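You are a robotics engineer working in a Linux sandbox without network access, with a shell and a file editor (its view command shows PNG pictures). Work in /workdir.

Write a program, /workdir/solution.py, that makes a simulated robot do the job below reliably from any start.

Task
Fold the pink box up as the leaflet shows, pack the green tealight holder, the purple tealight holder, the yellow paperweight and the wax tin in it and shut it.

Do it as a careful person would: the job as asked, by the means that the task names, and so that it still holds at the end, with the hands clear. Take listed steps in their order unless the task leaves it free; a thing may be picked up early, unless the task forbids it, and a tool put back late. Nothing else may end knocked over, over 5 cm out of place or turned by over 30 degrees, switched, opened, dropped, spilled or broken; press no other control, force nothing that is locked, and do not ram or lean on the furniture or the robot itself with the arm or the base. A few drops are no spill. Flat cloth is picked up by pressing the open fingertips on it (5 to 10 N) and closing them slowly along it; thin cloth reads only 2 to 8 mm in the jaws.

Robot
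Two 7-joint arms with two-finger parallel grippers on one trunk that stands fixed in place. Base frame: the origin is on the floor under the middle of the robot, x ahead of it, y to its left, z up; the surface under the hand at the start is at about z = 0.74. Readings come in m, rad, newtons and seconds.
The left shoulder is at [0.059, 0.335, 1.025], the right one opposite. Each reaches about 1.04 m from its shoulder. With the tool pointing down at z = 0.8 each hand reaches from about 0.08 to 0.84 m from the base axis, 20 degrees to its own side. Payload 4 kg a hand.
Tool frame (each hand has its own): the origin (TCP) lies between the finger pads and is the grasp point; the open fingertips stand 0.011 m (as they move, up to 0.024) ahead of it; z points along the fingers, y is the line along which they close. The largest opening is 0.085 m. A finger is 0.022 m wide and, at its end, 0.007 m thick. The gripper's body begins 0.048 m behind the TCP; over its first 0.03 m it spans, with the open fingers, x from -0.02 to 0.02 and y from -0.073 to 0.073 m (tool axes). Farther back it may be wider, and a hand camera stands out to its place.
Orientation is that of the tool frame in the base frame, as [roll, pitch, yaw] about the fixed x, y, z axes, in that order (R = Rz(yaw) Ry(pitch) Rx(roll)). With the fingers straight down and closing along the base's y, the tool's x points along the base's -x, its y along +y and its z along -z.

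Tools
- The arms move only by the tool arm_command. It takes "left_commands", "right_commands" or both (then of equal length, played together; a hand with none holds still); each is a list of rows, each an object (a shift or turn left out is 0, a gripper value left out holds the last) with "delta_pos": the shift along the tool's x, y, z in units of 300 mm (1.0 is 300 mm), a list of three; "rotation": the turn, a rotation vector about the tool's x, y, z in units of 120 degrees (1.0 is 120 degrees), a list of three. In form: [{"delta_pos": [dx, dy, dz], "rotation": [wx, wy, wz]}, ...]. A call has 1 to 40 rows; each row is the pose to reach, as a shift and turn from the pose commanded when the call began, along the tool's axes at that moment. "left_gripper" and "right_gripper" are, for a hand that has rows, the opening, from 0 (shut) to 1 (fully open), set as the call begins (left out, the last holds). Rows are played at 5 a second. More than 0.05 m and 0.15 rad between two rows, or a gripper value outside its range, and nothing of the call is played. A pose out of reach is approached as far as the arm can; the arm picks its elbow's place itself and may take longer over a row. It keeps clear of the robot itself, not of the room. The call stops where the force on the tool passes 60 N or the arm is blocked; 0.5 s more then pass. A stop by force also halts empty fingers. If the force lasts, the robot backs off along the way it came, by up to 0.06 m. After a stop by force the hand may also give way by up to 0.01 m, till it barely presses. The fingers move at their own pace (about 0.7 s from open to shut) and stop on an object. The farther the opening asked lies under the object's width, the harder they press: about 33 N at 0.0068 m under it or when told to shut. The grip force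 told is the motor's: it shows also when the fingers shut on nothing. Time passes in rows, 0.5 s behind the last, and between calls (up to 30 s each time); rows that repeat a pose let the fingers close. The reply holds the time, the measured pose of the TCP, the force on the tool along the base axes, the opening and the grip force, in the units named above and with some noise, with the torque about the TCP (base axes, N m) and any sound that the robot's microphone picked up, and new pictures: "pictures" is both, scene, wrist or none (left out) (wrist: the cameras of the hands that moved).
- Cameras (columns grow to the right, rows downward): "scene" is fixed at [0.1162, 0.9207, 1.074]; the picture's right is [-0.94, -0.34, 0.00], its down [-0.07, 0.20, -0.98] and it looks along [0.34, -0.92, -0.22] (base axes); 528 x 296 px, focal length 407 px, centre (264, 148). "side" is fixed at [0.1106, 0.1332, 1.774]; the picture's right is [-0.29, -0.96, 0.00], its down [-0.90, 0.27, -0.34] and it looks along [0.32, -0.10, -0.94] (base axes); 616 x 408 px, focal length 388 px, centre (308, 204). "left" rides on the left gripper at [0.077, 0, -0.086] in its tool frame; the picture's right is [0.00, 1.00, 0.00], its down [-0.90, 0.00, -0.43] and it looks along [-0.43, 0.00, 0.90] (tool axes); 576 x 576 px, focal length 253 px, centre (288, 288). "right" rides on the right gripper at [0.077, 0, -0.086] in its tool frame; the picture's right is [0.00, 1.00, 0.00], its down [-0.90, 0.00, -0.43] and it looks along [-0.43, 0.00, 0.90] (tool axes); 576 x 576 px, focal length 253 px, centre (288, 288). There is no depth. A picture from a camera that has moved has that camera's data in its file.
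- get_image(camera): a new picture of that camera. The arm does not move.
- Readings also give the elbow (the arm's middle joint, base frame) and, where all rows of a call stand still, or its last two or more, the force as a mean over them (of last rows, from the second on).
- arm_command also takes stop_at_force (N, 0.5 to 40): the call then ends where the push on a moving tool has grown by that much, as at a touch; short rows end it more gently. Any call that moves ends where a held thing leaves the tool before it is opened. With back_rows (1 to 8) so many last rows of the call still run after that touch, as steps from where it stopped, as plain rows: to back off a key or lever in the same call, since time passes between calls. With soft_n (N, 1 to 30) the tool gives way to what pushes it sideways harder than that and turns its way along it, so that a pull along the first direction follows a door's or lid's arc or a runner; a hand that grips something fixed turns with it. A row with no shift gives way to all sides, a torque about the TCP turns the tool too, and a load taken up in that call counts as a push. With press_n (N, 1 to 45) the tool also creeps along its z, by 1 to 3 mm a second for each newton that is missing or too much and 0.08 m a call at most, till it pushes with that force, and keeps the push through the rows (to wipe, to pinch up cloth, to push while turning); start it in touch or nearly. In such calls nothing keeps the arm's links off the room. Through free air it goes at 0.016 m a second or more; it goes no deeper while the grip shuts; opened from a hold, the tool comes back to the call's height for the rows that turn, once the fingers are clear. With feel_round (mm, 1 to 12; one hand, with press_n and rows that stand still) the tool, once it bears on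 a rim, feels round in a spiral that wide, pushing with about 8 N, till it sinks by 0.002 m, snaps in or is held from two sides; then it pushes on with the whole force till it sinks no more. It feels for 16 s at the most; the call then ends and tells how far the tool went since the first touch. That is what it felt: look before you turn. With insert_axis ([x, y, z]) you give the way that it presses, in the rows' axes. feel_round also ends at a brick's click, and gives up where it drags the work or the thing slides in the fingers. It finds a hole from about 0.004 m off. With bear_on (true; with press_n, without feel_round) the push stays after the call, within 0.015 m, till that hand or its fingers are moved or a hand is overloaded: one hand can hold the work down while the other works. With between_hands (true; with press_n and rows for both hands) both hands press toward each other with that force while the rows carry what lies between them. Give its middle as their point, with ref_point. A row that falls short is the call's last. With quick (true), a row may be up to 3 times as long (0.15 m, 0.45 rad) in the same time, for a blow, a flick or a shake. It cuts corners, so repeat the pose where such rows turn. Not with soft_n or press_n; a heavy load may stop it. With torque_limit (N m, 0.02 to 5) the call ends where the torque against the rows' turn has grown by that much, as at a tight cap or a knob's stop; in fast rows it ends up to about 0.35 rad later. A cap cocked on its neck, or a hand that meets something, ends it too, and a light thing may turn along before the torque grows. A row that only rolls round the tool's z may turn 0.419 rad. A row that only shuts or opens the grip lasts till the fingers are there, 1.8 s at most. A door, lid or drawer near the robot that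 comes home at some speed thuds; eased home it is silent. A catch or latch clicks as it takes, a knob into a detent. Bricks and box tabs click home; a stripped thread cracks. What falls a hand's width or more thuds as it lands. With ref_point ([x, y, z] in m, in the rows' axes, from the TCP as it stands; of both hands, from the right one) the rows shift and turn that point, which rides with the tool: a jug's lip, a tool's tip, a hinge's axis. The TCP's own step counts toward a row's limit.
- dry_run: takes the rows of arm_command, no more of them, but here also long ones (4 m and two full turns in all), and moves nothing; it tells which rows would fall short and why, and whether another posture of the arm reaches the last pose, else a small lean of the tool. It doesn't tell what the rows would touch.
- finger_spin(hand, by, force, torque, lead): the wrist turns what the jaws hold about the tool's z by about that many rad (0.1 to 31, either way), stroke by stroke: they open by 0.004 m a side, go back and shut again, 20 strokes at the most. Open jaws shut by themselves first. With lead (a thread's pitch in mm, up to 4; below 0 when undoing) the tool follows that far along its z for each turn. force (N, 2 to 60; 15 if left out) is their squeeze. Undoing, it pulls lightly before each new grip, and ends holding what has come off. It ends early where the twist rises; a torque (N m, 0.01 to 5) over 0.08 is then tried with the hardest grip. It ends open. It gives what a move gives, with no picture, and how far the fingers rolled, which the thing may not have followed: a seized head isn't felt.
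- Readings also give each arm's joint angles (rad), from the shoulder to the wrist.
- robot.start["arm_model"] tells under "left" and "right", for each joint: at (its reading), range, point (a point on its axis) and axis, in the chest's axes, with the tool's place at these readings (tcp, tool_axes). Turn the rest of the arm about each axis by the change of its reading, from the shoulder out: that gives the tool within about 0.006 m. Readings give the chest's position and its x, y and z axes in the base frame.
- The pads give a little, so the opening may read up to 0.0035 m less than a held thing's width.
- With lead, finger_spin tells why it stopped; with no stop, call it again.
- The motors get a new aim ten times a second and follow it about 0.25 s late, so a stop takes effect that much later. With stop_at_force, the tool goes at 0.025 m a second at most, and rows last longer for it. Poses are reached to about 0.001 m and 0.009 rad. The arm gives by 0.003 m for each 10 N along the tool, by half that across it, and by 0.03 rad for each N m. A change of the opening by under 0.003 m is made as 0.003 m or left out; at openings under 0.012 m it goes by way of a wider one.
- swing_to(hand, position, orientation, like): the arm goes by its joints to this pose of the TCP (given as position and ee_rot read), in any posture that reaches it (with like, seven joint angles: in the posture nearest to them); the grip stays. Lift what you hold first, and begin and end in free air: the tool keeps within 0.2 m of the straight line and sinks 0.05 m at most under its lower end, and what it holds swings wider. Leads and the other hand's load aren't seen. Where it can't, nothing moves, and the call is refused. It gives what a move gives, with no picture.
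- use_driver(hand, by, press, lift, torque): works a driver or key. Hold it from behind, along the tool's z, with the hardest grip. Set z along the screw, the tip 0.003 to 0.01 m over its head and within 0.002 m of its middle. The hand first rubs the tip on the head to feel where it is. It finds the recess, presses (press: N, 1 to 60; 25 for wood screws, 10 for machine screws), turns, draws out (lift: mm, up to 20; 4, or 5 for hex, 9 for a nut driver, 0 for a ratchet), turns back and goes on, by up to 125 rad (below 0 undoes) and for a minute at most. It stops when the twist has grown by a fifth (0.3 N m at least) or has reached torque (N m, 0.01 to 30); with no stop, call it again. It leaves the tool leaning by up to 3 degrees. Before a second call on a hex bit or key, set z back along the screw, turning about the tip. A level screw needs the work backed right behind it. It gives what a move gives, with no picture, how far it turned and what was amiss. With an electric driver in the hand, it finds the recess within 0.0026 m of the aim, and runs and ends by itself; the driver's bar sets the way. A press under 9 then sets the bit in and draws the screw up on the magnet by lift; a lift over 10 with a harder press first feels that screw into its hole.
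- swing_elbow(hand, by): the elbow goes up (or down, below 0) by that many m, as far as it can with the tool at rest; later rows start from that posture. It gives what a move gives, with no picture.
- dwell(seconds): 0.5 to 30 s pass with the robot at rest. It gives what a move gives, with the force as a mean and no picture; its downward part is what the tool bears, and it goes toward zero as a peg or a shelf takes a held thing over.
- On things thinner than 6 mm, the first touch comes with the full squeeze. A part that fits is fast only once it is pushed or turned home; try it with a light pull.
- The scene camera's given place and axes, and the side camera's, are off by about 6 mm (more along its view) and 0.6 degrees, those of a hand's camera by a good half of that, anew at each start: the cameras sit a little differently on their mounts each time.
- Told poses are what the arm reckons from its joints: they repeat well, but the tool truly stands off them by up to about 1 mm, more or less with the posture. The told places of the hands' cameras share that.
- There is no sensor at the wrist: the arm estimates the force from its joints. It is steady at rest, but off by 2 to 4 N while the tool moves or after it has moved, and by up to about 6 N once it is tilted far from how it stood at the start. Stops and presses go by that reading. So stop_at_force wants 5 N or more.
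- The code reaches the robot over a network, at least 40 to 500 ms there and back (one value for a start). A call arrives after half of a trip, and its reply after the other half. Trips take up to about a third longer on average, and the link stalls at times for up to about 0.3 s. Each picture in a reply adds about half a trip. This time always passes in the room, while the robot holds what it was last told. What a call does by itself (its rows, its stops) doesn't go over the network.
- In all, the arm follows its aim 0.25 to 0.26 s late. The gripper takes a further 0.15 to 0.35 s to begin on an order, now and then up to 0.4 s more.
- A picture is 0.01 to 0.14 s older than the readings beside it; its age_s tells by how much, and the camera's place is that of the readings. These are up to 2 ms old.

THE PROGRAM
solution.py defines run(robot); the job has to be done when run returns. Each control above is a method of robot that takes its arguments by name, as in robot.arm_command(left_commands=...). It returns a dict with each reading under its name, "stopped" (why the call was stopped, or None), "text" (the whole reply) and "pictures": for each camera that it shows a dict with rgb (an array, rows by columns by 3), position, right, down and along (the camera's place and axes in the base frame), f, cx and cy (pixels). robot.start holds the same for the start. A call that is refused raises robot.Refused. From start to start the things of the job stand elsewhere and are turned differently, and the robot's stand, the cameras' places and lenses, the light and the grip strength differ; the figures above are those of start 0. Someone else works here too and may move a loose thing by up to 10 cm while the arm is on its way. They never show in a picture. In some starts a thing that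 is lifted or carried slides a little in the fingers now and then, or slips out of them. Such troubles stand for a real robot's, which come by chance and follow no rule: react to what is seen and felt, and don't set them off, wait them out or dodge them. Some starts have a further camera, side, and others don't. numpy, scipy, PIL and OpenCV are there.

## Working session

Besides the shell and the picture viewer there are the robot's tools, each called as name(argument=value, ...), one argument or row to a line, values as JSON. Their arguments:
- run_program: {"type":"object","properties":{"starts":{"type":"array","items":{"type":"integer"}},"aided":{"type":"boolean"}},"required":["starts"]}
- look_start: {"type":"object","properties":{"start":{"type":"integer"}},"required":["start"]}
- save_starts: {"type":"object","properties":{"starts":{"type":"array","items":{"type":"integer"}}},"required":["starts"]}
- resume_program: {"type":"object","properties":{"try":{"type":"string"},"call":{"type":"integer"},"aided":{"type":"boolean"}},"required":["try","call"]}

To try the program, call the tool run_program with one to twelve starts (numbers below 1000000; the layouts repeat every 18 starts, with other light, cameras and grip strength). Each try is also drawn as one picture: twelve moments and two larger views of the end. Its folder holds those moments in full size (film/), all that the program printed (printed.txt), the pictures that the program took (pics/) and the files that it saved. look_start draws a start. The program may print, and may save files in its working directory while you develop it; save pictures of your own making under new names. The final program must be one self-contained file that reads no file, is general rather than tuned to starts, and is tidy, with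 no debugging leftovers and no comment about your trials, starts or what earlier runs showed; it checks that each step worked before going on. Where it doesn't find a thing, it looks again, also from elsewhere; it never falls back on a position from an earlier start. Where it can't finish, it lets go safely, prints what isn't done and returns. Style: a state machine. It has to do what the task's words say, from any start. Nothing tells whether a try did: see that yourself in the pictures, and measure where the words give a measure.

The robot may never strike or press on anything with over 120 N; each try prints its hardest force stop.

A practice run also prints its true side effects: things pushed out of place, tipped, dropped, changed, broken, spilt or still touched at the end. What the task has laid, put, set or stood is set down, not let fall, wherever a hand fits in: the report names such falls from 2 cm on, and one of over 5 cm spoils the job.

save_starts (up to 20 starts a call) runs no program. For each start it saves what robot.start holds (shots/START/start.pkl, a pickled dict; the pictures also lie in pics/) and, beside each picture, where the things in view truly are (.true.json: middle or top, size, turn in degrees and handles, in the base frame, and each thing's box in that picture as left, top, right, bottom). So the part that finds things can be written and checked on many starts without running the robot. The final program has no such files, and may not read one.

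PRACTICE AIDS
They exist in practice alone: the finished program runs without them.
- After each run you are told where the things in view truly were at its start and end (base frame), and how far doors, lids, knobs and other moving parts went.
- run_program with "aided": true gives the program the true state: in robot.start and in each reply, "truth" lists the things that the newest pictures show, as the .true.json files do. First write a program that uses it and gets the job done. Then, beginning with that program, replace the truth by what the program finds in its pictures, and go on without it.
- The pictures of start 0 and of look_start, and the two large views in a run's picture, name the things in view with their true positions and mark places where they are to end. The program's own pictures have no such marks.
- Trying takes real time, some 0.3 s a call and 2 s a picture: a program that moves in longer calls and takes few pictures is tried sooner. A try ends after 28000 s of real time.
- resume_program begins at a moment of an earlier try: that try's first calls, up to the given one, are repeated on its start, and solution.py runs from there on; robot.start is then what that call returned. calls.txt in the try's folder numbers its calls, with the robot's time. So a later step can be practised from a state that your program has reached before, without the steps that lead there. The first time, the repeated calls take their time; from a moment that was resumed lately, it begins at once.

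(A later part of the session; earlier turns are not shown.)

```bash
cd /workdir && cat dev/p2a.py dev/p2b.py
```

```text
# ---------------------------------------------------------------- the box and the things

CARD, HALF_CARD = 3., 1.5
SIDE_HINGE, END_HINGE, EAR_HINGE = 86.6, 71.6, 68.2
WALL, LID, LID_HALF, WING, FLAP = 49.2, 132.8, 82.2, 41., 40.7
FRONT = END_HINGE + HALF_CARD
STRADDLE = 62.          # opening of the hand that shuts the lid
WING_PLACES = (205, 215, 195, 224, 183)     # where along the lid a finger can take a wing
GRIP = 7.               # fingertips over the foot of a thing

# width between the fingers, height, place in the box, radius and corners of the coloured top
Thing = namedtuple('Thing', 'width height slot radius corners')
THINGS = {
    'green tealight holder': Thing(52, 22, (33, 28), 25.7, 36),
    'purple tealight holder': Thing(52, 22, (33, -26), 25.5, 36),
    'yellow paperweight': Thing(48, 18, (-35, -23), 27.2, 6),
    'wax tin': Thing(46, 18, (-35, 31), 19, 36),
}
LOCKED = {'left side': 89.5, 'right side': 89.5, 'left front ear': 90, 'right front ear': 90,
          'front wall': 90, 'wall top': 86, 'inner wall': 94}
ROLLED = {**LOCKED, 'front wall': 85, 'wall top': 13, 'inner wall': 121}

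# name: parent, outline in the flat blank, a point on the crease, the crease's direction.
# The floor and the back wall share a crease that stays on the table: their angles are counted from the table.
PANELS = {
    'floor': (None, [(86.6, -71.6), (86.6, 71.6), (-86.6, 71.6), (-86.6, -71.6)], (0, 71.6), (-1, 0)),
    'front wall': ('floor', [(87.5, -120.7), (87.5, -71.6), (-87.5, -71.6), (-87.5, -120.7)], (0, -71.6), (-1, 0)),
    'wall top': ('front wall', [(83.6, -127.6), (83.6, -120.7), (-83.6, -120.7), (-83.6, -127.6)],
                 (0, -120.7), (-1, 0)),
    'inner wall': ('wall top', [(80.6, -174), (83.5, -127.6), (-83.5, -127.6), (-80.6, -174)], (0, -127.6), (-1, 0)),
    'back wall': (None, [(86.6, 71.6), (86.6, 120.8), (-86.6, 120.8), (-86.6, 71.6)], (0, 71.6), (1, 0)),
    'lid': ('back wall', [(82.2, 120.8), (82.2, 253.6), (-82.2, 253.6), (-82.2, 120.8)], (0, 120.8), (1, 0)),
    'flap': ('lid', [(76.8, 253.6), (65.4, 293.9), (-65.4, 293.9), (-76.8, 253.6)], (0, 253.6), (1, 0)),
    'right tab': ('inner wall', [(62, -177), (64, -174), (33, -174), (35, -177)], (0, -174), (-1, 0)),
    'right side': ('floor', [(135.3, -68.2), (135.3, 68.2), (86.6, 68.2), (86.6, -68.2)], (86.6, 0), (0, -1)),
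    'right front ear': ('right side', [(123.6, -127.9), (133.6, -107.5), (133.6, -68.2), (88.5, -68.2),
                                       (88.5, -127.9)], (0, -68.2), (-1, 0)),
    'right back ear': ('right side', [(133.6, 68.2), (133.6, 104), (123.6, 124.8), (88.5, 124.8), (88.5, 68.2)],
                       (0, 68.2), (1, 0)),
    'right wing': ('lid', [(82.2, 127), (90, 129), (100, 135.5), (111, 149), (122.8, 174), (122.8, 231.5),
                           (82.2, 246.9)], (82.2, 0), (0, -1)),
}
PANELS.update({
    name.replace('right', 'left'): (parent.replace('right', 'left'), [(-x, y) for x, y in outline[::-1]],
                                    (-point[0], point[1]), (axis[0], -axis[1]))
    for name, (parent, outline, point, axis) in PANELS.items() if name.startswith('right')})


def panel_frames(box, creases):
    """For each panel, what takes its points from the flat blank to the folded box."""
    frames = {None: box}
    for name, (parent, _, point, axis) in PANELS.items():
        spin, point = turn([*axis, 0], creases[name]), np.array([*point, HALF_CARD])
        frames[name] = frames[parent] @ pose(point - spin @ point, spin)
    return np.array([frames[name] for name in PANELS])


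def hangs_on(name, panel):
    return name is not None and (name == panel or hangs_on(PANELS[name][0], panel))


def borders(outline):
    """The start, the end and the outward normal of each edge."""
    corners = np.array([(*corner, 0.) for corner in outline])
    return [(a, b, unit(np.cross(b - a, UP))) for a, b in zip(corners, np.roll(corners, -1, axis=0))]


def covers(outline, point):
    return all((point - a) @ normal < 0 for a, _, normal in borders(outline))


def slab(outline):
    """The planes round a panel, as normal, offset and whether it is pink there: faces and creases are, cuts not."""
    return np.array([(*UP, CARD, 1), (*-UP, 0, 1)] + [
        (*normal, a @ normal, any(covers(panel[1], (a + b) / 2 + normal / 3) for panel in PANELS.values()))
        for a, b, normal in borders(outline)])


OUTLINES = [outline for _, outline, _, _ in PANELS.values()]
SLABS = [slab(outline) for outline in OUTLINES]
# Points on the panels, each as the panel's number and the place in the blank; on the rims also the rim's direction
RIMS = np.array([(i, *(a + unit(b - a) * way + z * UP), *unit(b - a))
                 for i, outline in enumerate(OUTLINES) for a, b, _ in borders(outline)
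                 for way in np.arange(4, np.linalg.norm(b - a) - 3, 5) for z in (0, CARD)])
FACES = np.array([(i, x, y, CARD) for x in range(-128, 129, 16) for y in range(-168, 290, 16)
                  for i, outline in enumerate(OUTLINES) if covers(outline, (x, y, 0))])


def rims_on(name):
    """The rims that move with a panel."""
    return RIMS[np.array([hangs_on(panel, name) for panel in PANELS])[RIMS[:, 0].astype(int)]]


def placed(frames, points, ahead=0.):
    """Where points of the blank are in the room, or the points so far ahead of them along their rims."""
    frames = frames[points[:, 0].astype(int)]
    flat = points[:, 1:4] + ahead * points[:, -3:]
    return np.einsum('nij,nj->ni', frames[:, :3, :3], flat) + frames[:, :3, 3]


# ---------------------------------------------------------------- seeing

def disc(size):
    return cv2.getStructuringElement(cv2.MORPH_ELLIPSE, (size, size))


def sample(image, pixels, outside=0):
    return map_coordinates(image, [pixels[..., 1], pixels[..., 0]], order=1, cval=outside, output=np.float32)


class View:
    """A picture from a hand's camera, with its colours sorted."""

    def __init__(self, hand, picture, mount):
        self.hand, self.focal = hand, picture['f']
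        self.centre = np.array([picture['cx'], picture['cy']]) - .5
        self.told = pose(np.array(picture['position']) * 1000,
                         np.column_stack([picture[axis] for axis in ('right', 'down', 'along')]))
        self.correct(mount)
        red, green, blue = cv2.split(cv2.GaussianBlur(np.float32(picture['rgb']), (0, 0), .7))
        self.light = total = red + green + blue + 60
        self.pink, warm = (red + blue - 2 * green) / total, (red - blue) / total
        self.card = np.uint8((self.pink > np.where(red > 250, .015, .05)) & (warm > .015) & (red > 65))
        self.bare = np.uint8((self.pink > -.1) & (self.pink < .015) & (warm > .05) & (red > 90))
        self.hidden = cv2.dilate(cv2.morphologyEx(1 - (self.card | self.bare), cv2.MORPH_OPEN, disc(15)), disc(7))
        yellow = warm - 2 * self.pink
        wood = np.percentile(yellow[self.bare > 0], 75) if self.bare.any() else .2
        self.colours = dict(zip(THINGS, (
            [(self.pink < -.075) & (warm < .085) & (warm > -.04)],
            [(self.pink > .06) & (warm < .015) & (self.pink + warm > .03) & (blue > 48)],
            [(yellow > wood + .085) & (warm > .09) & (self.pink < -.045) & (red > green)],
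            [(warm < -limit) & (self.pink > 0) & (self.pink + warm < 0) for limit in (.1, .06, .035)])))

    def correct(self, mount):
        self.camera = self.told @ pose(mount[:3], Rotation.from_rotvec(mount[3:], degrees=True).as_matrix())

    def project(self, points):
        local = (points - self.camera[:3, 3]) @ self.camera[:3, :3]
        return self.centre + self.focal * local[..., :2] / np.maximum(local[..., 2:], 1e-3)

    def rays(self, pixels):
        return np.column_stack([(pixels - self.centre) / self.focal, np.ones(len(pixels))]) @ self.camera[:3, :3].T

    def ground(self, pixel, z):
        ray = self.rays(pixel[None])[0]
        return self.camera[:3, 3] + ray * (z - self.camera[2, 3]) / min(ray[2], -1e-3)

    def expected(self, frames, pixels):
        """Whether these pixels would be pink with the panels in these frames."""
        rays, depth, pink = self.rays(pixels), np.full(len(pixels), np.inf), np.zeros(len(pixels))
        for frame, planes in zip(frames, SLABS):
            normals = planes[:, :3] @ frame[:3, :3].T
            slopes = rays @ normals.T + 1e-12
            ways = (planes[:, 3] - normals @ (self.camera[:3, 3] - frame[:3, 3])) / slopes
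            entries = np.where(slopes < 0, ways, 0)
            entry = entries.max(axis=1)
            hit = (entry > 0) & (entry < depth) & (entry < np.where(slopes > 0, ways, np.inf).min(axis=1))
            depth[hit], pink[hit] = entry[hit], planes[entries[hit].argmax(axis=1), 4]
        return pink

    def edges(self, frames, window, rims=RIMS):
        """Looks so many pixels round the rims for the end of the pink.

        Returns the rims found, their pixels, the normals there and the number of rims missed."""
        pixels = self.project(placed(frames, rims))
        normals = (self.project(placed(frames, rims, 1)) - pixels)[:, ::-1] * (1, -1)
        normals /= np.linalg.norm(normals, axis=1, keepdims=True) + 1e-9
        shown = sample(self.hidden, pixels, 1) == 0
        rims, pixels, normals = rims[shown], pixels[shown], normals[shown]
        step = sum(np.sign(-way) * self.expected(frames, pixels + way * normals) for way in (-2.5, -.4, .4, 2.5))
        shown = abs(step) == 2
        rims, pixels, normals = rims[shown], pixels[shown], normals[shown] * step[shown, None] / 2
        ways = np.arange(-window - 1.5, window + 1.6, .5)
        lines = pixels[:, None] + ways[:, None] * normals[:, None]
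        pink = sample(self.pink, lines, np.nan)
        drops = np.nan_to_num(pink[:, :-4] - pink[:, 4:]) * (sample(self.card, lines[:, :-4]) > .3)
        peaks = (drops[:, 1:-1] >= drops[:, :-2]) & (drops[:, 1:-1] > drops[:, 2:]) & (drops[:, 1:-1] > .025)
        peaks &= sample(self.hidden, lines[:, 3:-3], 1) == 0
        best = np.argmax(peaks * drops[:, 1:-1] / (1 + (ways[3:-3] / window) ** 2), axis=1)
        before, top, after = (drops[np.arange(len(best)), best + k] for k in range(3))
        way = ways[best + 3] + (after - before) / (8 * top - 4 * before - 4 * after + 1e-9)
        found = peaks.any(axis=1)
        return rims[found], (pixels + way[:, None] * normals)[found], normals[found], np.sum(~found)

    def spots(self, name):
        """Each patch of a thing's colour and size, as its misfit, its place and the direction of a corner."""
        thing, directions = THINGS[name], np.array(cos_sin(np.arange(0, 360, 15)))
        masks = [cv2.morphologyEx(cv2.morphologyEx(np.uint8(mask), cv2.MORPH_OPEN, disc(2)), cv2.MORPH_CLOSE, disc(7))
                 for mask in self.colours[name]]
        contours = [contour for mask in masks
                    for contour in cv2.findContours(mask, cv2.RETR_EXTERNAL, cv2.CHAIN_APPROX_SIMPLE)[0]]
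        for contour in contours:
            middle, size = cv2.minEnclosingCircle(contour)
            start = self.ground(np.array(middle), TABLE + thing.height)
            scale = (start - self.camera[:3, 3]) @ self.camera[:3, 2] / self.focal
            if not .7 < size * scale / thing.radius < 1.8 or np.linalg.norm(start[:2] - (450, 0)) > 560:
                continue
            if cv2.contourArea(contour) < .6 * cv2.contourArea(cv2.convexHull(contour)):
                continue

            def misfit(values):
                rim = values[:2] + thing.radius * np.transpose(
                    cos_sin(values[2] + np.linspace(0, 360, thing.corners, endpoint=False)))
                foot = thing.height * (1 + np.sin(values[3])) / 2
                points = np.array([(*corner, TABLE + z) for corner in rim for z in (foot, thing.height)])
                return scale * ((self.project(points) @ directions).max(0) - (contour[:, 0] @ directions).max(0))

            fit = min((least_squares(misfit, [*start[:2], corner, 0], loss='soft_l1', ftol=1e-3)
                       for corner in ((0, 20, 40) if thing.corners == 6 else (0,))), key=lambda fit: fit.cost)
            yield np.mean(abs(fit.fun)), np.array([*fit.x[:2], TABLE]), fit.x[2]


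class Eyes:
    """Keeps a model of the box and the things, fitted to the pictures."""

    def __init__(self, arms):
        self.arms = arms
        self.box = pose([450, 0, TABLE], np.eye(3))
        self.sag = np.eye(4)
        self.creases = dict.fromkeys(PANELS, 0.)
        self.loose = set()
        self.mounts = dict.fromkeys(HANDS, np.zeros(6))
        self.things = {}
        self.overviews = []

    def look(self, hand):
        return View(hand, self.arms.robot.get_image(camera=hand)['pictures'][hand], self.mounts[hand])

    def frames(self):
        return panel_frames(self.box @ self.sag, self.creases)

    def settle(self, creases):
        """Takes these creases to be held at these angles from now on."""
        self.creases.update(creases)
        self.loose -= set(creases)

    def support(self, views, window=1.5, rims=RIMS):
        """How many of the rims that the views should show are there, and how many are not."""
        edges = [view.edges(self.frames(), window, rims) for view in views]
        return sum(len(found) for found, *_ in edges), sum(missed for *_, missed in edges)

    def fit(self, views, windows, calibrate=False):
        """Moves the model onto the edges in the views: the box, its loose creases and perhaps the camera's mount."""
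        names = sorted(self.loose)
        start = np.array([*self.box[:2, 3], bearing(self.box[:, 0]), 0, 0, 0,
                          *(self.creases[name] for name in names)] + [0] * 6 * calibrate)
        spread = np.array([8, 8, 3, .5, .07, .07] + [3] * len(names) + [3, 3, 3, .3, .3, .3] * calibrate)

        def adopt(values):
            self.box = pose([*values[:2], TABLE], turn(UP, values[2]))
            self.sag = pose(values[3] * UP, Rotation.from_euler('xy', values[4:6], degrees=True).as_matrix())
            self.creases.update(zip(names, values[6:]))
            for view in views * calibrate:
                self.mounts[view.hand] = values[-6:]
                view.correct(values[-6:])
            return self.frames()

        def misfit(values, edges):
            frames = adopt(values)
            return np.concatenate([np.sum((view.project(placed(frames, rims)) - pixels) * normals, axis=1)
                                   for view, (rims, pixels, normals, _) in zip(views, edges)]
                                  + [(values - start) / spread])

        values = start
        for window in windows:
            edges = [view.edges(adopt(values), window) for view in views]
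            values = least_squares(misfit, values, args=(edges,), loss='cauchy', f_scale=window / 3,
                                   x_scale=spread, ftol=1e-3).x
        adopt(values)

    def match(self, views):
        """Fits the box, from near and from afar, and checks that the views bear the better result out."""
        results, before = [], (self.box, self.sag, dict(self.creases))
        for windows in ((6, 3, 2), (24, 16, 8, 4, 2)):
            self.box, self.creases = before[0], dict(before[2])
            self.fit(views, windows)
            results.append((*self.support(views, 2), self.box, self.sag, self.creases))
        found, missed, *after = max(results, key=lambda result: result[0] - result[1])
        good = found >= max(20, 3 * missed)
        self.box, self.sag, self.creases = after if good else before
        if not good:
            raise Trouble('the box is not seen where it should be')

    def track(self, hand):
        view = self.look(hand)
        self.match([view])
        for name in THINGS:
            self.find([view], name, 1.2)

    def calibrate(self, views):
        """Finds the flat blank, and from views at several rolls of each wrist how the cameras sit on their mounts."""
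        self.search(views[:2])
        for hand in HANDS:
            own = [view for view in views if view.hand == hand]
            self.fit(own, (16, 10, 6, 3, 2), calibrate=True)
            for view in own:
                found, missed = self.support([view])
                if found < max(40, 5 * missed):
                    raise Trouble('the flat box is not seen')

    def search(self, views):
        """Tries all places and turns on the table for the one at which the box covers most pink and least wood."""
        cell, rim = 6, 52
        points = placed(panel_frames(np.eye(4), self.creases), FACES)
        levels = np.round(points[:, 2] / 12).astype(int)
        x, y = np.mgrid[-60:1110:cell, -660:660:cell]
        table = np.dstack([x, y, np.full_like(x, TABLE)])
        maps = {level: sum(sample(view.card - 2. * view.bare, view.project(table + 12 * level * UP)) for view in views)
                for level in set(levels)}
        best = -np.inf
        for yaw in range(0, 360, 4):
            cells = np.round(points @ turn(UP, yaw).T / cell).astype(int)
            score = sum(maps[level][rim + i:i - rim, rim + j:j - rim] for (i, j, _), level in zip(cells, levels))
            if score.max() > best:
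                best, index = score.max(), tuple(np.add(np.unravel_index(score.argmax(), score.shape), rim))
                self.box = pose([x[index], y[index], TABLE], turn(UP, yaw))

    def scan(self, views, choices):
        """Sets some creases to those of the angles to choose from at which the views show most of the rims."""
        def score(angles):
            self.creases.update(zip(choices, angles))
            return np.dot(self.support(views, 5), (1, -2))

        self.creases.update(zip(choices, max(product(*choices.values()), key=score)))
        self.loose.update(choices)

    def measure(self, views, name):
        """The angle of a crease. Checks that the views show the rims that hang on it there."""
        rims = rims_on(name)
        _, _, point, axis = PANELS[name]
        lever = np.max(abs((rims[:, 1:3] - point) @ (axis[1], -axis[0])))
        before = self.box, dict(self.creases)
        self.scan(views, {name: np.arange(0, 130, np.degrees(3 / lever))})
        self.fit(views, (6, 4, 2))
        found, missed = self.support(views, 3, rims)
        if found < 5 + missed:
            self.box, self.creases = before
            raise Trouble('the %s is not seen' % name)
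        return self.creases[name]

    def find(self, views, name, most=2.2):
        """Notes where a thing lies. Tells whether a view shows it."""
        spots = [spot for view in views for spot in view.spots(name) if spot[0] < most]
        if spots:
            _, place, corner = min(spots, key=lambda spot: spot[0])
            self.things[name] = place, corner + 30 if THINGS[name].corners == 6 else None
        return bool(spots)

    def card_points(self):
        return placed(self.frames(), np.vstack([RIMS[::5, :4], FACES]))

    def tray_points(self):
        """Points along the rims of the tray while it is tipped up."""
        return placed(self.frames(), rims_on('floor')[::4]) if self.creases['floor'] > 10 else NO_POINTS

    def thing_points(self, *but):
        """Points round the tops of the things."""
        return np.array([place + THINGS[name].width / 2 * heading(angle) + z * UP
                         for name, (place, _) in self.things.items() if name not in but
                         for angle in range(0, 360, 20) for z in (8, THINGS[name].height)] + [*NO_POINTS])

    def free_ahead(self, views):
        """How far the bare table goes on in front of the box. What lies beyond its edge is darker."""
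        ways = np.arange(20, 180, 2)

        def run(view, x):
            pixels = view.project(moved(self.box, [(x, -END_HINGE - way, 0) for way in ways]))
            light, bare = (median_filter(sample(image, pixels), 13, mode='nearest')
                           for image in (view.light, view.bare))
            table = (light > .85 * np.maximum.accumulate(light)) & (bare > .3)
            return ways[np.argmin([*table[:-1], False])]

        return min(max(run(view, x) for view in views) for x in (-88, -44, 0, 44, 88))

    def clutter(self, points):
        """The share of these points that no overview shows to lie in front of the bare table or the card."""
        return np.mean(sum(sample(view.bare | view.card, view.project(points)) for view in self.overviews) < .5)
```

```bash
cd /workdir && sed -n 1,400p dev/p3.py
```

```text
# ---------------------------------------------------------------- the job

class Section:
    """Poses of a shut finger in the upright plane across a crease that lies on the table."""

    def __init__(self, box, hinge, outward, length, camera_inward, tilt=0.):
        self.frame = box @ pose([*hinge, 0], turn(UP, outward))
        self.length, self.camera = length, 1 if camera_inward else -1
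        self.tilt = turn([1, 0, 0], tilt)

    def finger(self, out, up, lean=0.):
        """The lower edge of the finger's inner side stands this far out from the crease and this high."""
        c, s = cos_sin(lean)
        along, face = self.tilt @ [-s, 0, -c], self.tilt @ [-c, 0, s]
        edge = np.array([out, 0, up + HALF_TIP * abs(self.tilt[2, 1])])
        return self.frame @ fingertip(edge - HALF_FINGER * face, along, self.camera * face)

    def place_of(self, tool):
        """How far out and how high an upright finger stands."""
        tips = [moved(np.linalg.inv(self.frame) @ t, [0, 0, tip_ahead(0)]) for t in (tool, self.finger(0, 0))]
        return (tips[0] - tips[1])[[0, 2]]

    def behind(self, angle):
        """The finger lies against the outer face of the panel at this angle."""
        lean = np.interp(angle, [30, 90, 130, 160], [0, 15, 15, 10])
        steep = angle >= 90 - lean
        radius = self.length - np.interp(angle, [120, 160], [10, 3]) * steep
        c, s = cos_sin(angle)
        place = np.array([radius * c + HALF_CARD * s, HALF_CARD + radius * s - HALF_CARD * c])
        overlap = 0 if steep else np.interp(angle, [40, 70], [16, 10])
        return self.finger(*(place - overlap * np.array(cos_sin(lean))[::-1]), lean)

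    def extent(self, peak):
        return [self.finger(self.length + 8, 0), self.finger(self.length + 8, 80), self.behind(peak)]


def ear_point(angle, out, high):
    """Distance from the box's middle and height of a point on a folded ear, with the side at this angle."""
    c, s = cos_sin(angle)
    return SIDE_HINGE + high * c - out * s, HALF_CARD + high * s + out * c


def tray_point(tilt, y, z):
    """Distance from the back crease and height of a point of the tray, with the tray tipped up this far."""
    c, s = cos_sin(tilt)
    return (END_HINGE - y) * c - (z - HALF_CARD) * s, HALF_CARD + (END_HINGE - y) * s + (z - HALF_CARD) * c


def lid_point(wall, lid, along, inside=0.):
    """y and z of a point on the lid, with the back wall and the lid at these angles."""
    (c, s), (c2, s2) = cos_sin(wall), cos_sin(wall + lid)
    return np.array([END_HINGE + WALL * c + along * c2 - inside * s2, HALF_CARD + WALL * s + along * s2 + inside * c2])


def on_lid(lid, inset):
    """The point on the lid's outside this far from its end, with the back wall up."""
    return lid_point(90, lid, LID - inset, -HALF_CARD)


def behind_lid(wall, lid):
    """Where an upright finger takes the lid's end from behind."""
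    y, z = lid_point(wall, lid, LID, -HALF_CARD)
    return np.array([y, max(z - 14, WALL + 12)])


def tucking(slope):
    """Where the rear finger holds the lid this far open while the front one keeps the flap upright."""
    y = lid_point(90, 90 - slope, LID)[0] + STRADDLE
    return np.array([y, WALL + CARD + (END_HINGE - y) * np.tan(np.radians(slope))])


class Job:
    def __init__(self, robot):
        self.arms = Arms(robot)
        self.eyes = Eyes(self.arms)
        self.pressing = {}
        self.bent = []

    # ------------------------------------------------------------ places

    def at(self, point, along=-UP, camera=-90, gap=0.):
        """A tool pose from the fingertips' place, their direction and the camera's side in the box frame."""
        return self.eyes.box @ fingertip(np.array(point, float), along, heading(camera), gap)

    def resting(self, point, along=-UP, camera=-90):
        """The pose of a shut finger whose lowest corner touches at this point."""
        tool = self.at(point, along, camera)
        return shifted(tool, tool[:3, :2] @ (np.clip(tool[2, :2] * 20, -1, 1) * (HALF_FINGER, HALF_TIP)))

    def height(self, z):
        return TABLE + z

    def side(self, hand):
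        """+1 for the hand on the box's right, -1 for the one on its left."""
        return 1 if (self.eyes.box[1, 0] > 0) == (hand == 'left') else -1

    def outward(self, hand):
        return 90 - 90 * self.side(hand)

    def panel(self, hand, name):
        return ('right ' if self.side(hand) > 0 else 'left ') + name

    # ------------------------------------------------------------ small moves

    def approach(self, hand, goal, gap=0., height=90):
        """Goes over the pose that goal() gives, looks at the box from there and corrects the place."""
        for _ in range(3):
            tool = goal()
            hover = raised(tool, max(self.height(height) + tip_ahead(gap) - tool[2, 3], 0))
            self.arms.travel(hand, hover, self.height(height), gap)
            self.eyes.track(hand)
            if np.linalg.norm(goal()[:3, 3] - tool[:3, 3]) < 12:
                self.arms.move({hand: shifted(hover, goal()[:3, 3] - tool[:3, 3])})
                return
        raise Trouble('the box does not stay where it is')

    def bear(self, hand, tool, force, brace=None):
        """Presses down at this pose, and a little toward a side if braced. Checks that something is there."""
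        arms = self.arms
        arms.move({hand: raised(tool, 6)})
        self.pressing[hand] = tool
        arms.move({hand: [tool, arms.pushing(hand, tool, -.6 * force * UP)]}, step=5, rest=1)
        sunk = tool[2, 3] - arms.pose(hand)[2, 3]
        if not -4 < sunk < 3 + force / 20:
            raise Trouble('the %s hand finds no hold at the expected height' % hand)
        aside = 0 * UP if brace is None else 8 * self.eyes.box[:3, :3] @ heading(brace)
        arms.move({hand: arms.pushing(hand, raised(tool, -sunk), aside - force * UP)}, step=5, rest=1)

    def hold(self, hand, point, along, camera, force=40, brace=None, height=90):
        self.approach(hand, lambda: self.resting(point, along, camera), height=height)
        self.bear(hand, self.resting(point, along, camera), force, brace)

    def let_go(self, *hands):
        """Eases off without dragging the box."""
        paths = {hand: [self.arms.pose(hand), raised(self.arms.pose(hand), 6)]
                 for hand in hands if self.pressing.pop(hand, None) is not None}
        if paths:
            self.arms.move(paths, step=8)

    def retreat(self, *hands):
        """Takes the hands up and out to their own sides."""
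        x, y = self.eyes.box[:2, 3]
        self.arms.homes = {hand: [np.clip(x, 420, 470), y + aside, self.height(215)]
                           for hand, aside in zip(HANDS, (265, -265))}
        self.arms.obstacles = self.eyes.tray_points()
        self.let_go(*hands)
        self.arms.lift(*hands, to=self.height(100))
        self.arms.go_home(*hands)
        self.arms.elbows.update(dict.fromkeys(hands, ELBOWS[0]))

    def view_from(self, hand, x, y):
        """Shifts a hand till its camera is over this place."""
        self.arms.lift(hand, to=self.height(110))
        way = moved(self.eyes.box, (x, y, 0)) - moved(self.arms.aim[hand], CAMERA)
        self.arms.move({hand: shifted(self.arms.aim[hand], way * (1, 1, 0))})

    def stands(self, hand, name, low, high):
        """Looks at a crease and checks its angle."""
        self.arms.lift(hand, to=self.height(110))
        angle = self.eyes.measure([self.eyes.look(hand)], name)
        if not low <= angle <= high:
            raise Trouble('the %s stands at %.0f degrees' % (name, angle))

    def overview(self, x=470, y=160, camera=85):
        """Takes both hands high over the table, with the cameras so far outward, and looks."""
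        for hand, side in zip(HANDS, (1, -1)):
            self.arms.unwind(hand, pose([x, side * y, self.height(260)], tool_axes(-UP, heading(side * camera))))
        self.arms.move(self.arms.aim, gap=0, rest=2)
        views = [self.eyes.look(hand) for hand in HANDS]
        self.eyes.overviews = self.eyes.overviews[-6:] + views
        return views

    def take_stock(self):
        """Finds the box again from above, with the creases last worked on, and the things."""
        eyes, views = self.eyes, self.overview() + self.overview(430, 200, 0)
        for searching in (False, True):
            try:
                if searching:
                    eyes.search(views)
                    eyes.fit(views, (16, 10, 6, 3))
                if 'lid' in self.bent:
                    eyes.scan(views, {'back wall': range(20, 95, 7), 'lid': range(-3, 97, 3)})
                for name in ['floor', 'back wall'] * ('floor' in eyes.loose) + self.bent:
                    eyes.measure(views, name)
                eyes.match(views)
                break
            except Trouble:
                if searching:
                    raise
        for name in THINGS:
            eyes.find(views, name)
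        self.retreat(*HANDS)

    def withdraw(self):
        """Lets go of whatever the hands pinch or press and takes them out of the way, as far as that works."""
        arms = self.arms
        for hand in HANDS:
            with suppress(Trouble, arms.robot.Refused):
                arms.aim[hand] = arms.pose(hand)
                if 1 < arms.gap(hand) < 22:
                    arms.grip(hand, arms.gap(hand) + 18)
        for hand in sorted(HANDS, key=lambda hand: hand in self.pressing):
            top = next((z for z in (230, 180, 140) if arms.spare_reach(hand, raised(arms.aim[hand], self.height(z)
                                                                                    - arms.tip(hand)[2])) > 0), 100)
            for step in (self.let_go, partial(arms.lift, to=self.height(top)), arms.go_home):
                with suppress(Trouble, arms.robot.Refused):
                    step(hand)

    def seek(self, name):
        """Looks for a thing from one place after the other."""
        for station in ((470, 160, 85), (400, 330, 0), (570, 280, 40), (380, 200, -85)):
            if self.eyes.find(self.overview(*station), name):
                return
        raise Trouble('the %s is nowhere to be seen' % name)

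    def room(self, section):
        """The room that the things leave to a finger at the edge of a panel."""
        return min(clearance(section.finger(section.length + 7, 0), self.eyes.thing_points()), 12)

    def find_edge(self, hand, section):
        """Stands the finger on the table against the edge of a flat panel, and sets the section by what it felt."""
        arms, length = self.arms, section.length

        def sound(out, top):
            """The height of the table, felt beside the card or, where the card overhangs the table, on it."""
            arms.move({hand: [raised(arms.aim[hand], 15), section.finger(out, 35), section.finger(out, top + 5)]})
            arms.move({hand: section.finger(out, top - 4)}, step=4, rest=1)
            return section.place_of(arms.pose(hand))[1] - top

        if self.room(section) < 2:
            raise Trouble('a thing lies where the finger has to go')
        floor = sound(length + 7, 0)
        if floor < -2.8:
            floor = sound(-12, CARD) + 1.2
            arms.move({hand: [section.finger(*place) for place in ((-12, 20), (length + 7, 20), (length + 7, 4))]})
        arms.move({hand: [section.finger(out, floor - 1) for out in (length + 7, length - 5)]}, step=4, rest=1)
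        edge = section.place_of(arms.pose(hand))[0] - length
        if abs(floor) > 3.2 or abs(edge) > 4.5:
            raise Trouble('the finger does not find the edge of the card')
        section.frame = shifted(section.frame, section.frame[:3, :3] @ [edge, 0, floor])

    def crimp(self, hand, section, top):
        """Lifts a flat panel: the finger pushes hard on its edge and takes that along the arc."""
        arms, length = self.arms, section.length

        def arc(angle, force):
            c, s = cos_sin(angle)
            push = np.interp(angle, [54, 75], [force, force / 2]) * section.frame[:3, :3] @ [-c, 0, -s]
            return arms.pushing(hand, section.finger(length * c, length * s - 1.5), push)

        for force in (17, 21, 25):
            self.find_edge(hand, section)
            arms.move({hand: arc(0, force)}, step=4)
            arms.move({hand: [arc(angle, force) for angle in [*np.arange(1.5, 24, 1.5), *np.arange(24, 40, 2.5)]]})
            if np.linalg.norm(arms.push(hand)) > 4:
                arms.move({hand: [arc(angle, force) for angle in np.arange(42, top + 1, 3)]
                           + [arc(top - 12, force * .6), arc(top * .6, 0)]})
                arms.move({hand: section.finger(*(length + 6) * np.array(cos_sin(top * .5)))})
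                return
        raise Trouble('the finger slips off the edge of the card')

    def fold_panel(self, hand, section, name, peak):
        """Lifts a flat panel, goes under it and bends it far over, so that it springs back to where it should."""
        length, self.bent = section.length, [name]
        if self.eyes.creases[name] < 12:
            self.crimp(hand, section, 66)
        path = [section.finger(length + 6, 25), section.finger(length + 4, 4)]
        self.arms.move({hand: path + [section.behind(angle) for angle in np.arange(30, peak + 1, 5)]}, rest=1)
        path = [section.behind(angle) for angle in np.arange(peak - 10, .57 * peak - 12, -10)]
        self.arms.move({hand: path + [section.finger(length, 55), section.finger(length + 7, 90)]})

    # ------------------------------------------------------------ states

    def survey(self):
        for hand in HANDS:
            self.arms.unwind(hand, self.arms.at_home(hand, 0))
        views = [view for camera in (85, 0, -85) for view in self.overview(camera=camera)]
        self.eyes.calibrate(views)
        for name in THINGS:
            if not self.eyes.find(views, name):
                self.seek(name)
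        self.retreat(*HANDS)

    def fold_side(self, hand):
        side, name = self.side(hand), self.panel(hand, 'side')
        if self.eyes.creases[name] > 55:
            return

        def section(y, tilt=0, inward=True):
            return Section(self.eyes.box, (side * SIDE_HINGE, y), self.outward(hand), WALL, inward, tilt)

        y = max((30, 15, -30, 0, 45, -45, 55, -55), key=lambda y: self.room(section(y)))
        spot, along = (-side * 46, -35 if y >= 0 else 35, CARD), slant(-side * 15)

        def plan(tilt, inward, camera):
            yield {hand: section(y, tilt, inward).extent(140), other(hand): [self.resting(spot, along, camera)]}

        *attitude, camera = self.arms.choose(plan, (0, 12, -12), (True, False), (-90, self.outward(other(hand)), 90))
        self.hold(other(hand), spot, along, camera, brace=self.outward(hand))
        self.approach(hand, lambda: section(y, *attitude).finger(WALL + 7, 0))
        self.fold_panel(hand, section(y, *attitude), name, 140)
        self.stands(hand, name, 55, 85)
        self.retreat(*HANDS)

    def ear_path(self, hand, end, lean, camera):
        """Poses of the open hand whose outer finger sweeps an ear in, and where it then pinches ear and side."""
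        side = self.side(hand)
        hinge, inward, outward = np.array([[side * SIDE_HINGE, end * EAR_HINGE], [-side, 0], [0, end]])
        corners = np.array([(0, 11), (0, -11), (7.5, 11), (7.5, -11), (13.5, 7.5), (13.5, -7.5)]) @ [inward, outward]
        path = []
        for angle in (-25, *range(-10, 131, 10)):
            c, s = cos_sin(angle)
            along, behind = c * outward + s * inward, s * outward - c * inward
            touching = np.average(corners, axis=0, weights=np.exp(-corners @ behind / 2))
            finger = hinge + (42 - touching @ along) * along + (HALF_CARD - min(corners @ behind)) * behind
            path.append(finger - inward * (np.interp(angle, [0, 130], [10, 3]) + 25))
        path.append(hinge + 6.5 * inward - 27 * outward)
        return [self.at((*place, 27), slant(0, lean), camera, 50) for place in path]

    def fold_ears(self, hand):
        arms, side = self.arms, self.side(hand)
        spot, along = (-side * 46, -10, CARD), slant(-side * 15)

        def plan(lean, camera, holder_camera):
            yield {hand: [tool for end in (-1, 1) for tool in self.ear_path(hand, end, lean, camera)[::3]],
                   other(hand): [self.resting(spot, along, holder_camera)]}

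        *attitude, camera = arms.choose(plan, (0, 10, -10, 20, -20), (-90, 90), (-90, self.outward(other(hand)), 90))
        self.hold(other(hand), spot, along, camera, 30)
        for end, name in ((-1, self.panel(hand, 'front ear')), (1, self.panel(hand, 'back ear'))):
            if self.eyes.creases[name] > 75:
                continue
            self.approach(hand, lambda: self.ear_path(hand, end, *attitude)[0], gap=50)
            path, self.bent = self.ear_path(hand, end, *attitude), [name]
            arms.move({hand: path}, rest=1)
            arms.grip(hand, 16)
            arms.grip(hand, 50)
            arms.move({hand: path[-2:8:-1] + [raised(path[9], 70)]})
            self.stands(hand, name, 75, 105)
        self.retreat(*HANDS)

    def front_section(self, hand, tilt):
        side = self.side(hand)
        return Section(self.eyes.box, (side * 1.5 * tilt, -124), -90, 50, False, -side * tilt)

    def hook_path(self, hand):
        """The shut finger goes under the inner wall, lifts the front wall with it and rolls it over."""
        places = [(-192, 3), (-177, 3), (-171, 22), (-156, 45), (-126, 66), (-96, 74), (-73, 72), (-59, 66),
                  (-45, 58), (-31, 53), (-27, 47), (-29, 38), (-33, 30)]
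        return [self.at((self.side(hand) * 32, y, z), slant(self.side(hand) * 12)) for y, z in places]

    def draw_path(self, hand):
        """The shut finger draws its own side upright by the front ear."""
        places = [ear_point(angle, 39.6, 47.4) for angle in range(70, 91, 5)]
        return [self.at((self.side(hand) * x, -69.5, z), slant(0, -7)) for x, z in places]

    def stand_path(self, hand):
        """The open hand draws its own side upright by the back ear and ends on top of both back ears."""
        places = [ear_point(angle, 41.9, 44.6) for angle in range(70, 91, 5)]
        return [self.at((self.side(hand) * (x - 44.7), 69.5, z), slant(0, 6), 90, WIDEST) for x, z in places]

    def pincher(self, hand, y, gap, rock=0.):
        along = turn([1, 0, 0], rock) @ slant(self.side(hand) * 12)
        return self.at((self.side(hand) * 55, y, 10), along, self.outward(hand), gap)

    def presser(self, hand):
        return self.resting((self.side(hand) * 36, -66, WALL + CARD + 3), slant(self.side(hand) * 12))

    def lock_front(self):
        arms, spot, along = self.arms, (0, 31, CARD), slant(0, 8)

        def plan(hand, tilt):
            helper = other(hand)
            yield {hand: self.front_section(hand, tilt).extent(75) + self.draw_path(hand),
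                   helper: [self.resting(spot, along, 90)]}
            yield {hand: self.hook_path(hand)[::3], helper: self.stand_path(helper)[-1:]}

        hand, tilt = arms.choose(plan, HANDS, (0, 10, 20))
        helper, self.bent = other(hand), ['front wall', 'inner wall']
        self.hold(helper, spot, along, 90, brace=-90)
        self.approach(hand, lambda: self.front_section(hand, tilt).finger(57, 0))
        if self.eyes.creases['inner wall'] < 12:
            self.crimp(hand, self.front_section(hand, tilt), 75)
            self.stands(hand, 'inner wall', 15, 50)

        path = self.draw_path(hand)
        arms.move({hand: [raised(path[0], 25), raised(path[0], 4)]})
        arms.move({hand: path + [raised(path[-1], -5)]}, step=8)
        self.let_go(helper)
        path = self.stand_path(helper)
        arms.lift(helper, to=self.height(100))
        arms.move({helper: raised(path[0], 35)}, gap=WIDEST, rest=3)
        arms.move({helper: raised(path[0], 4)})
        arms.move({helper: path + [arms.pushing(helper, raised(path[-1], -5), -18 * UP)]}, step=8)
        self.pressing[helper] = path[-1]
        path = self.hook_path(hand)
        arms.travel(hand, raised(path[0], 85), self.height(85))
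        arms.move({hand: raised(path[0], 5)})
```

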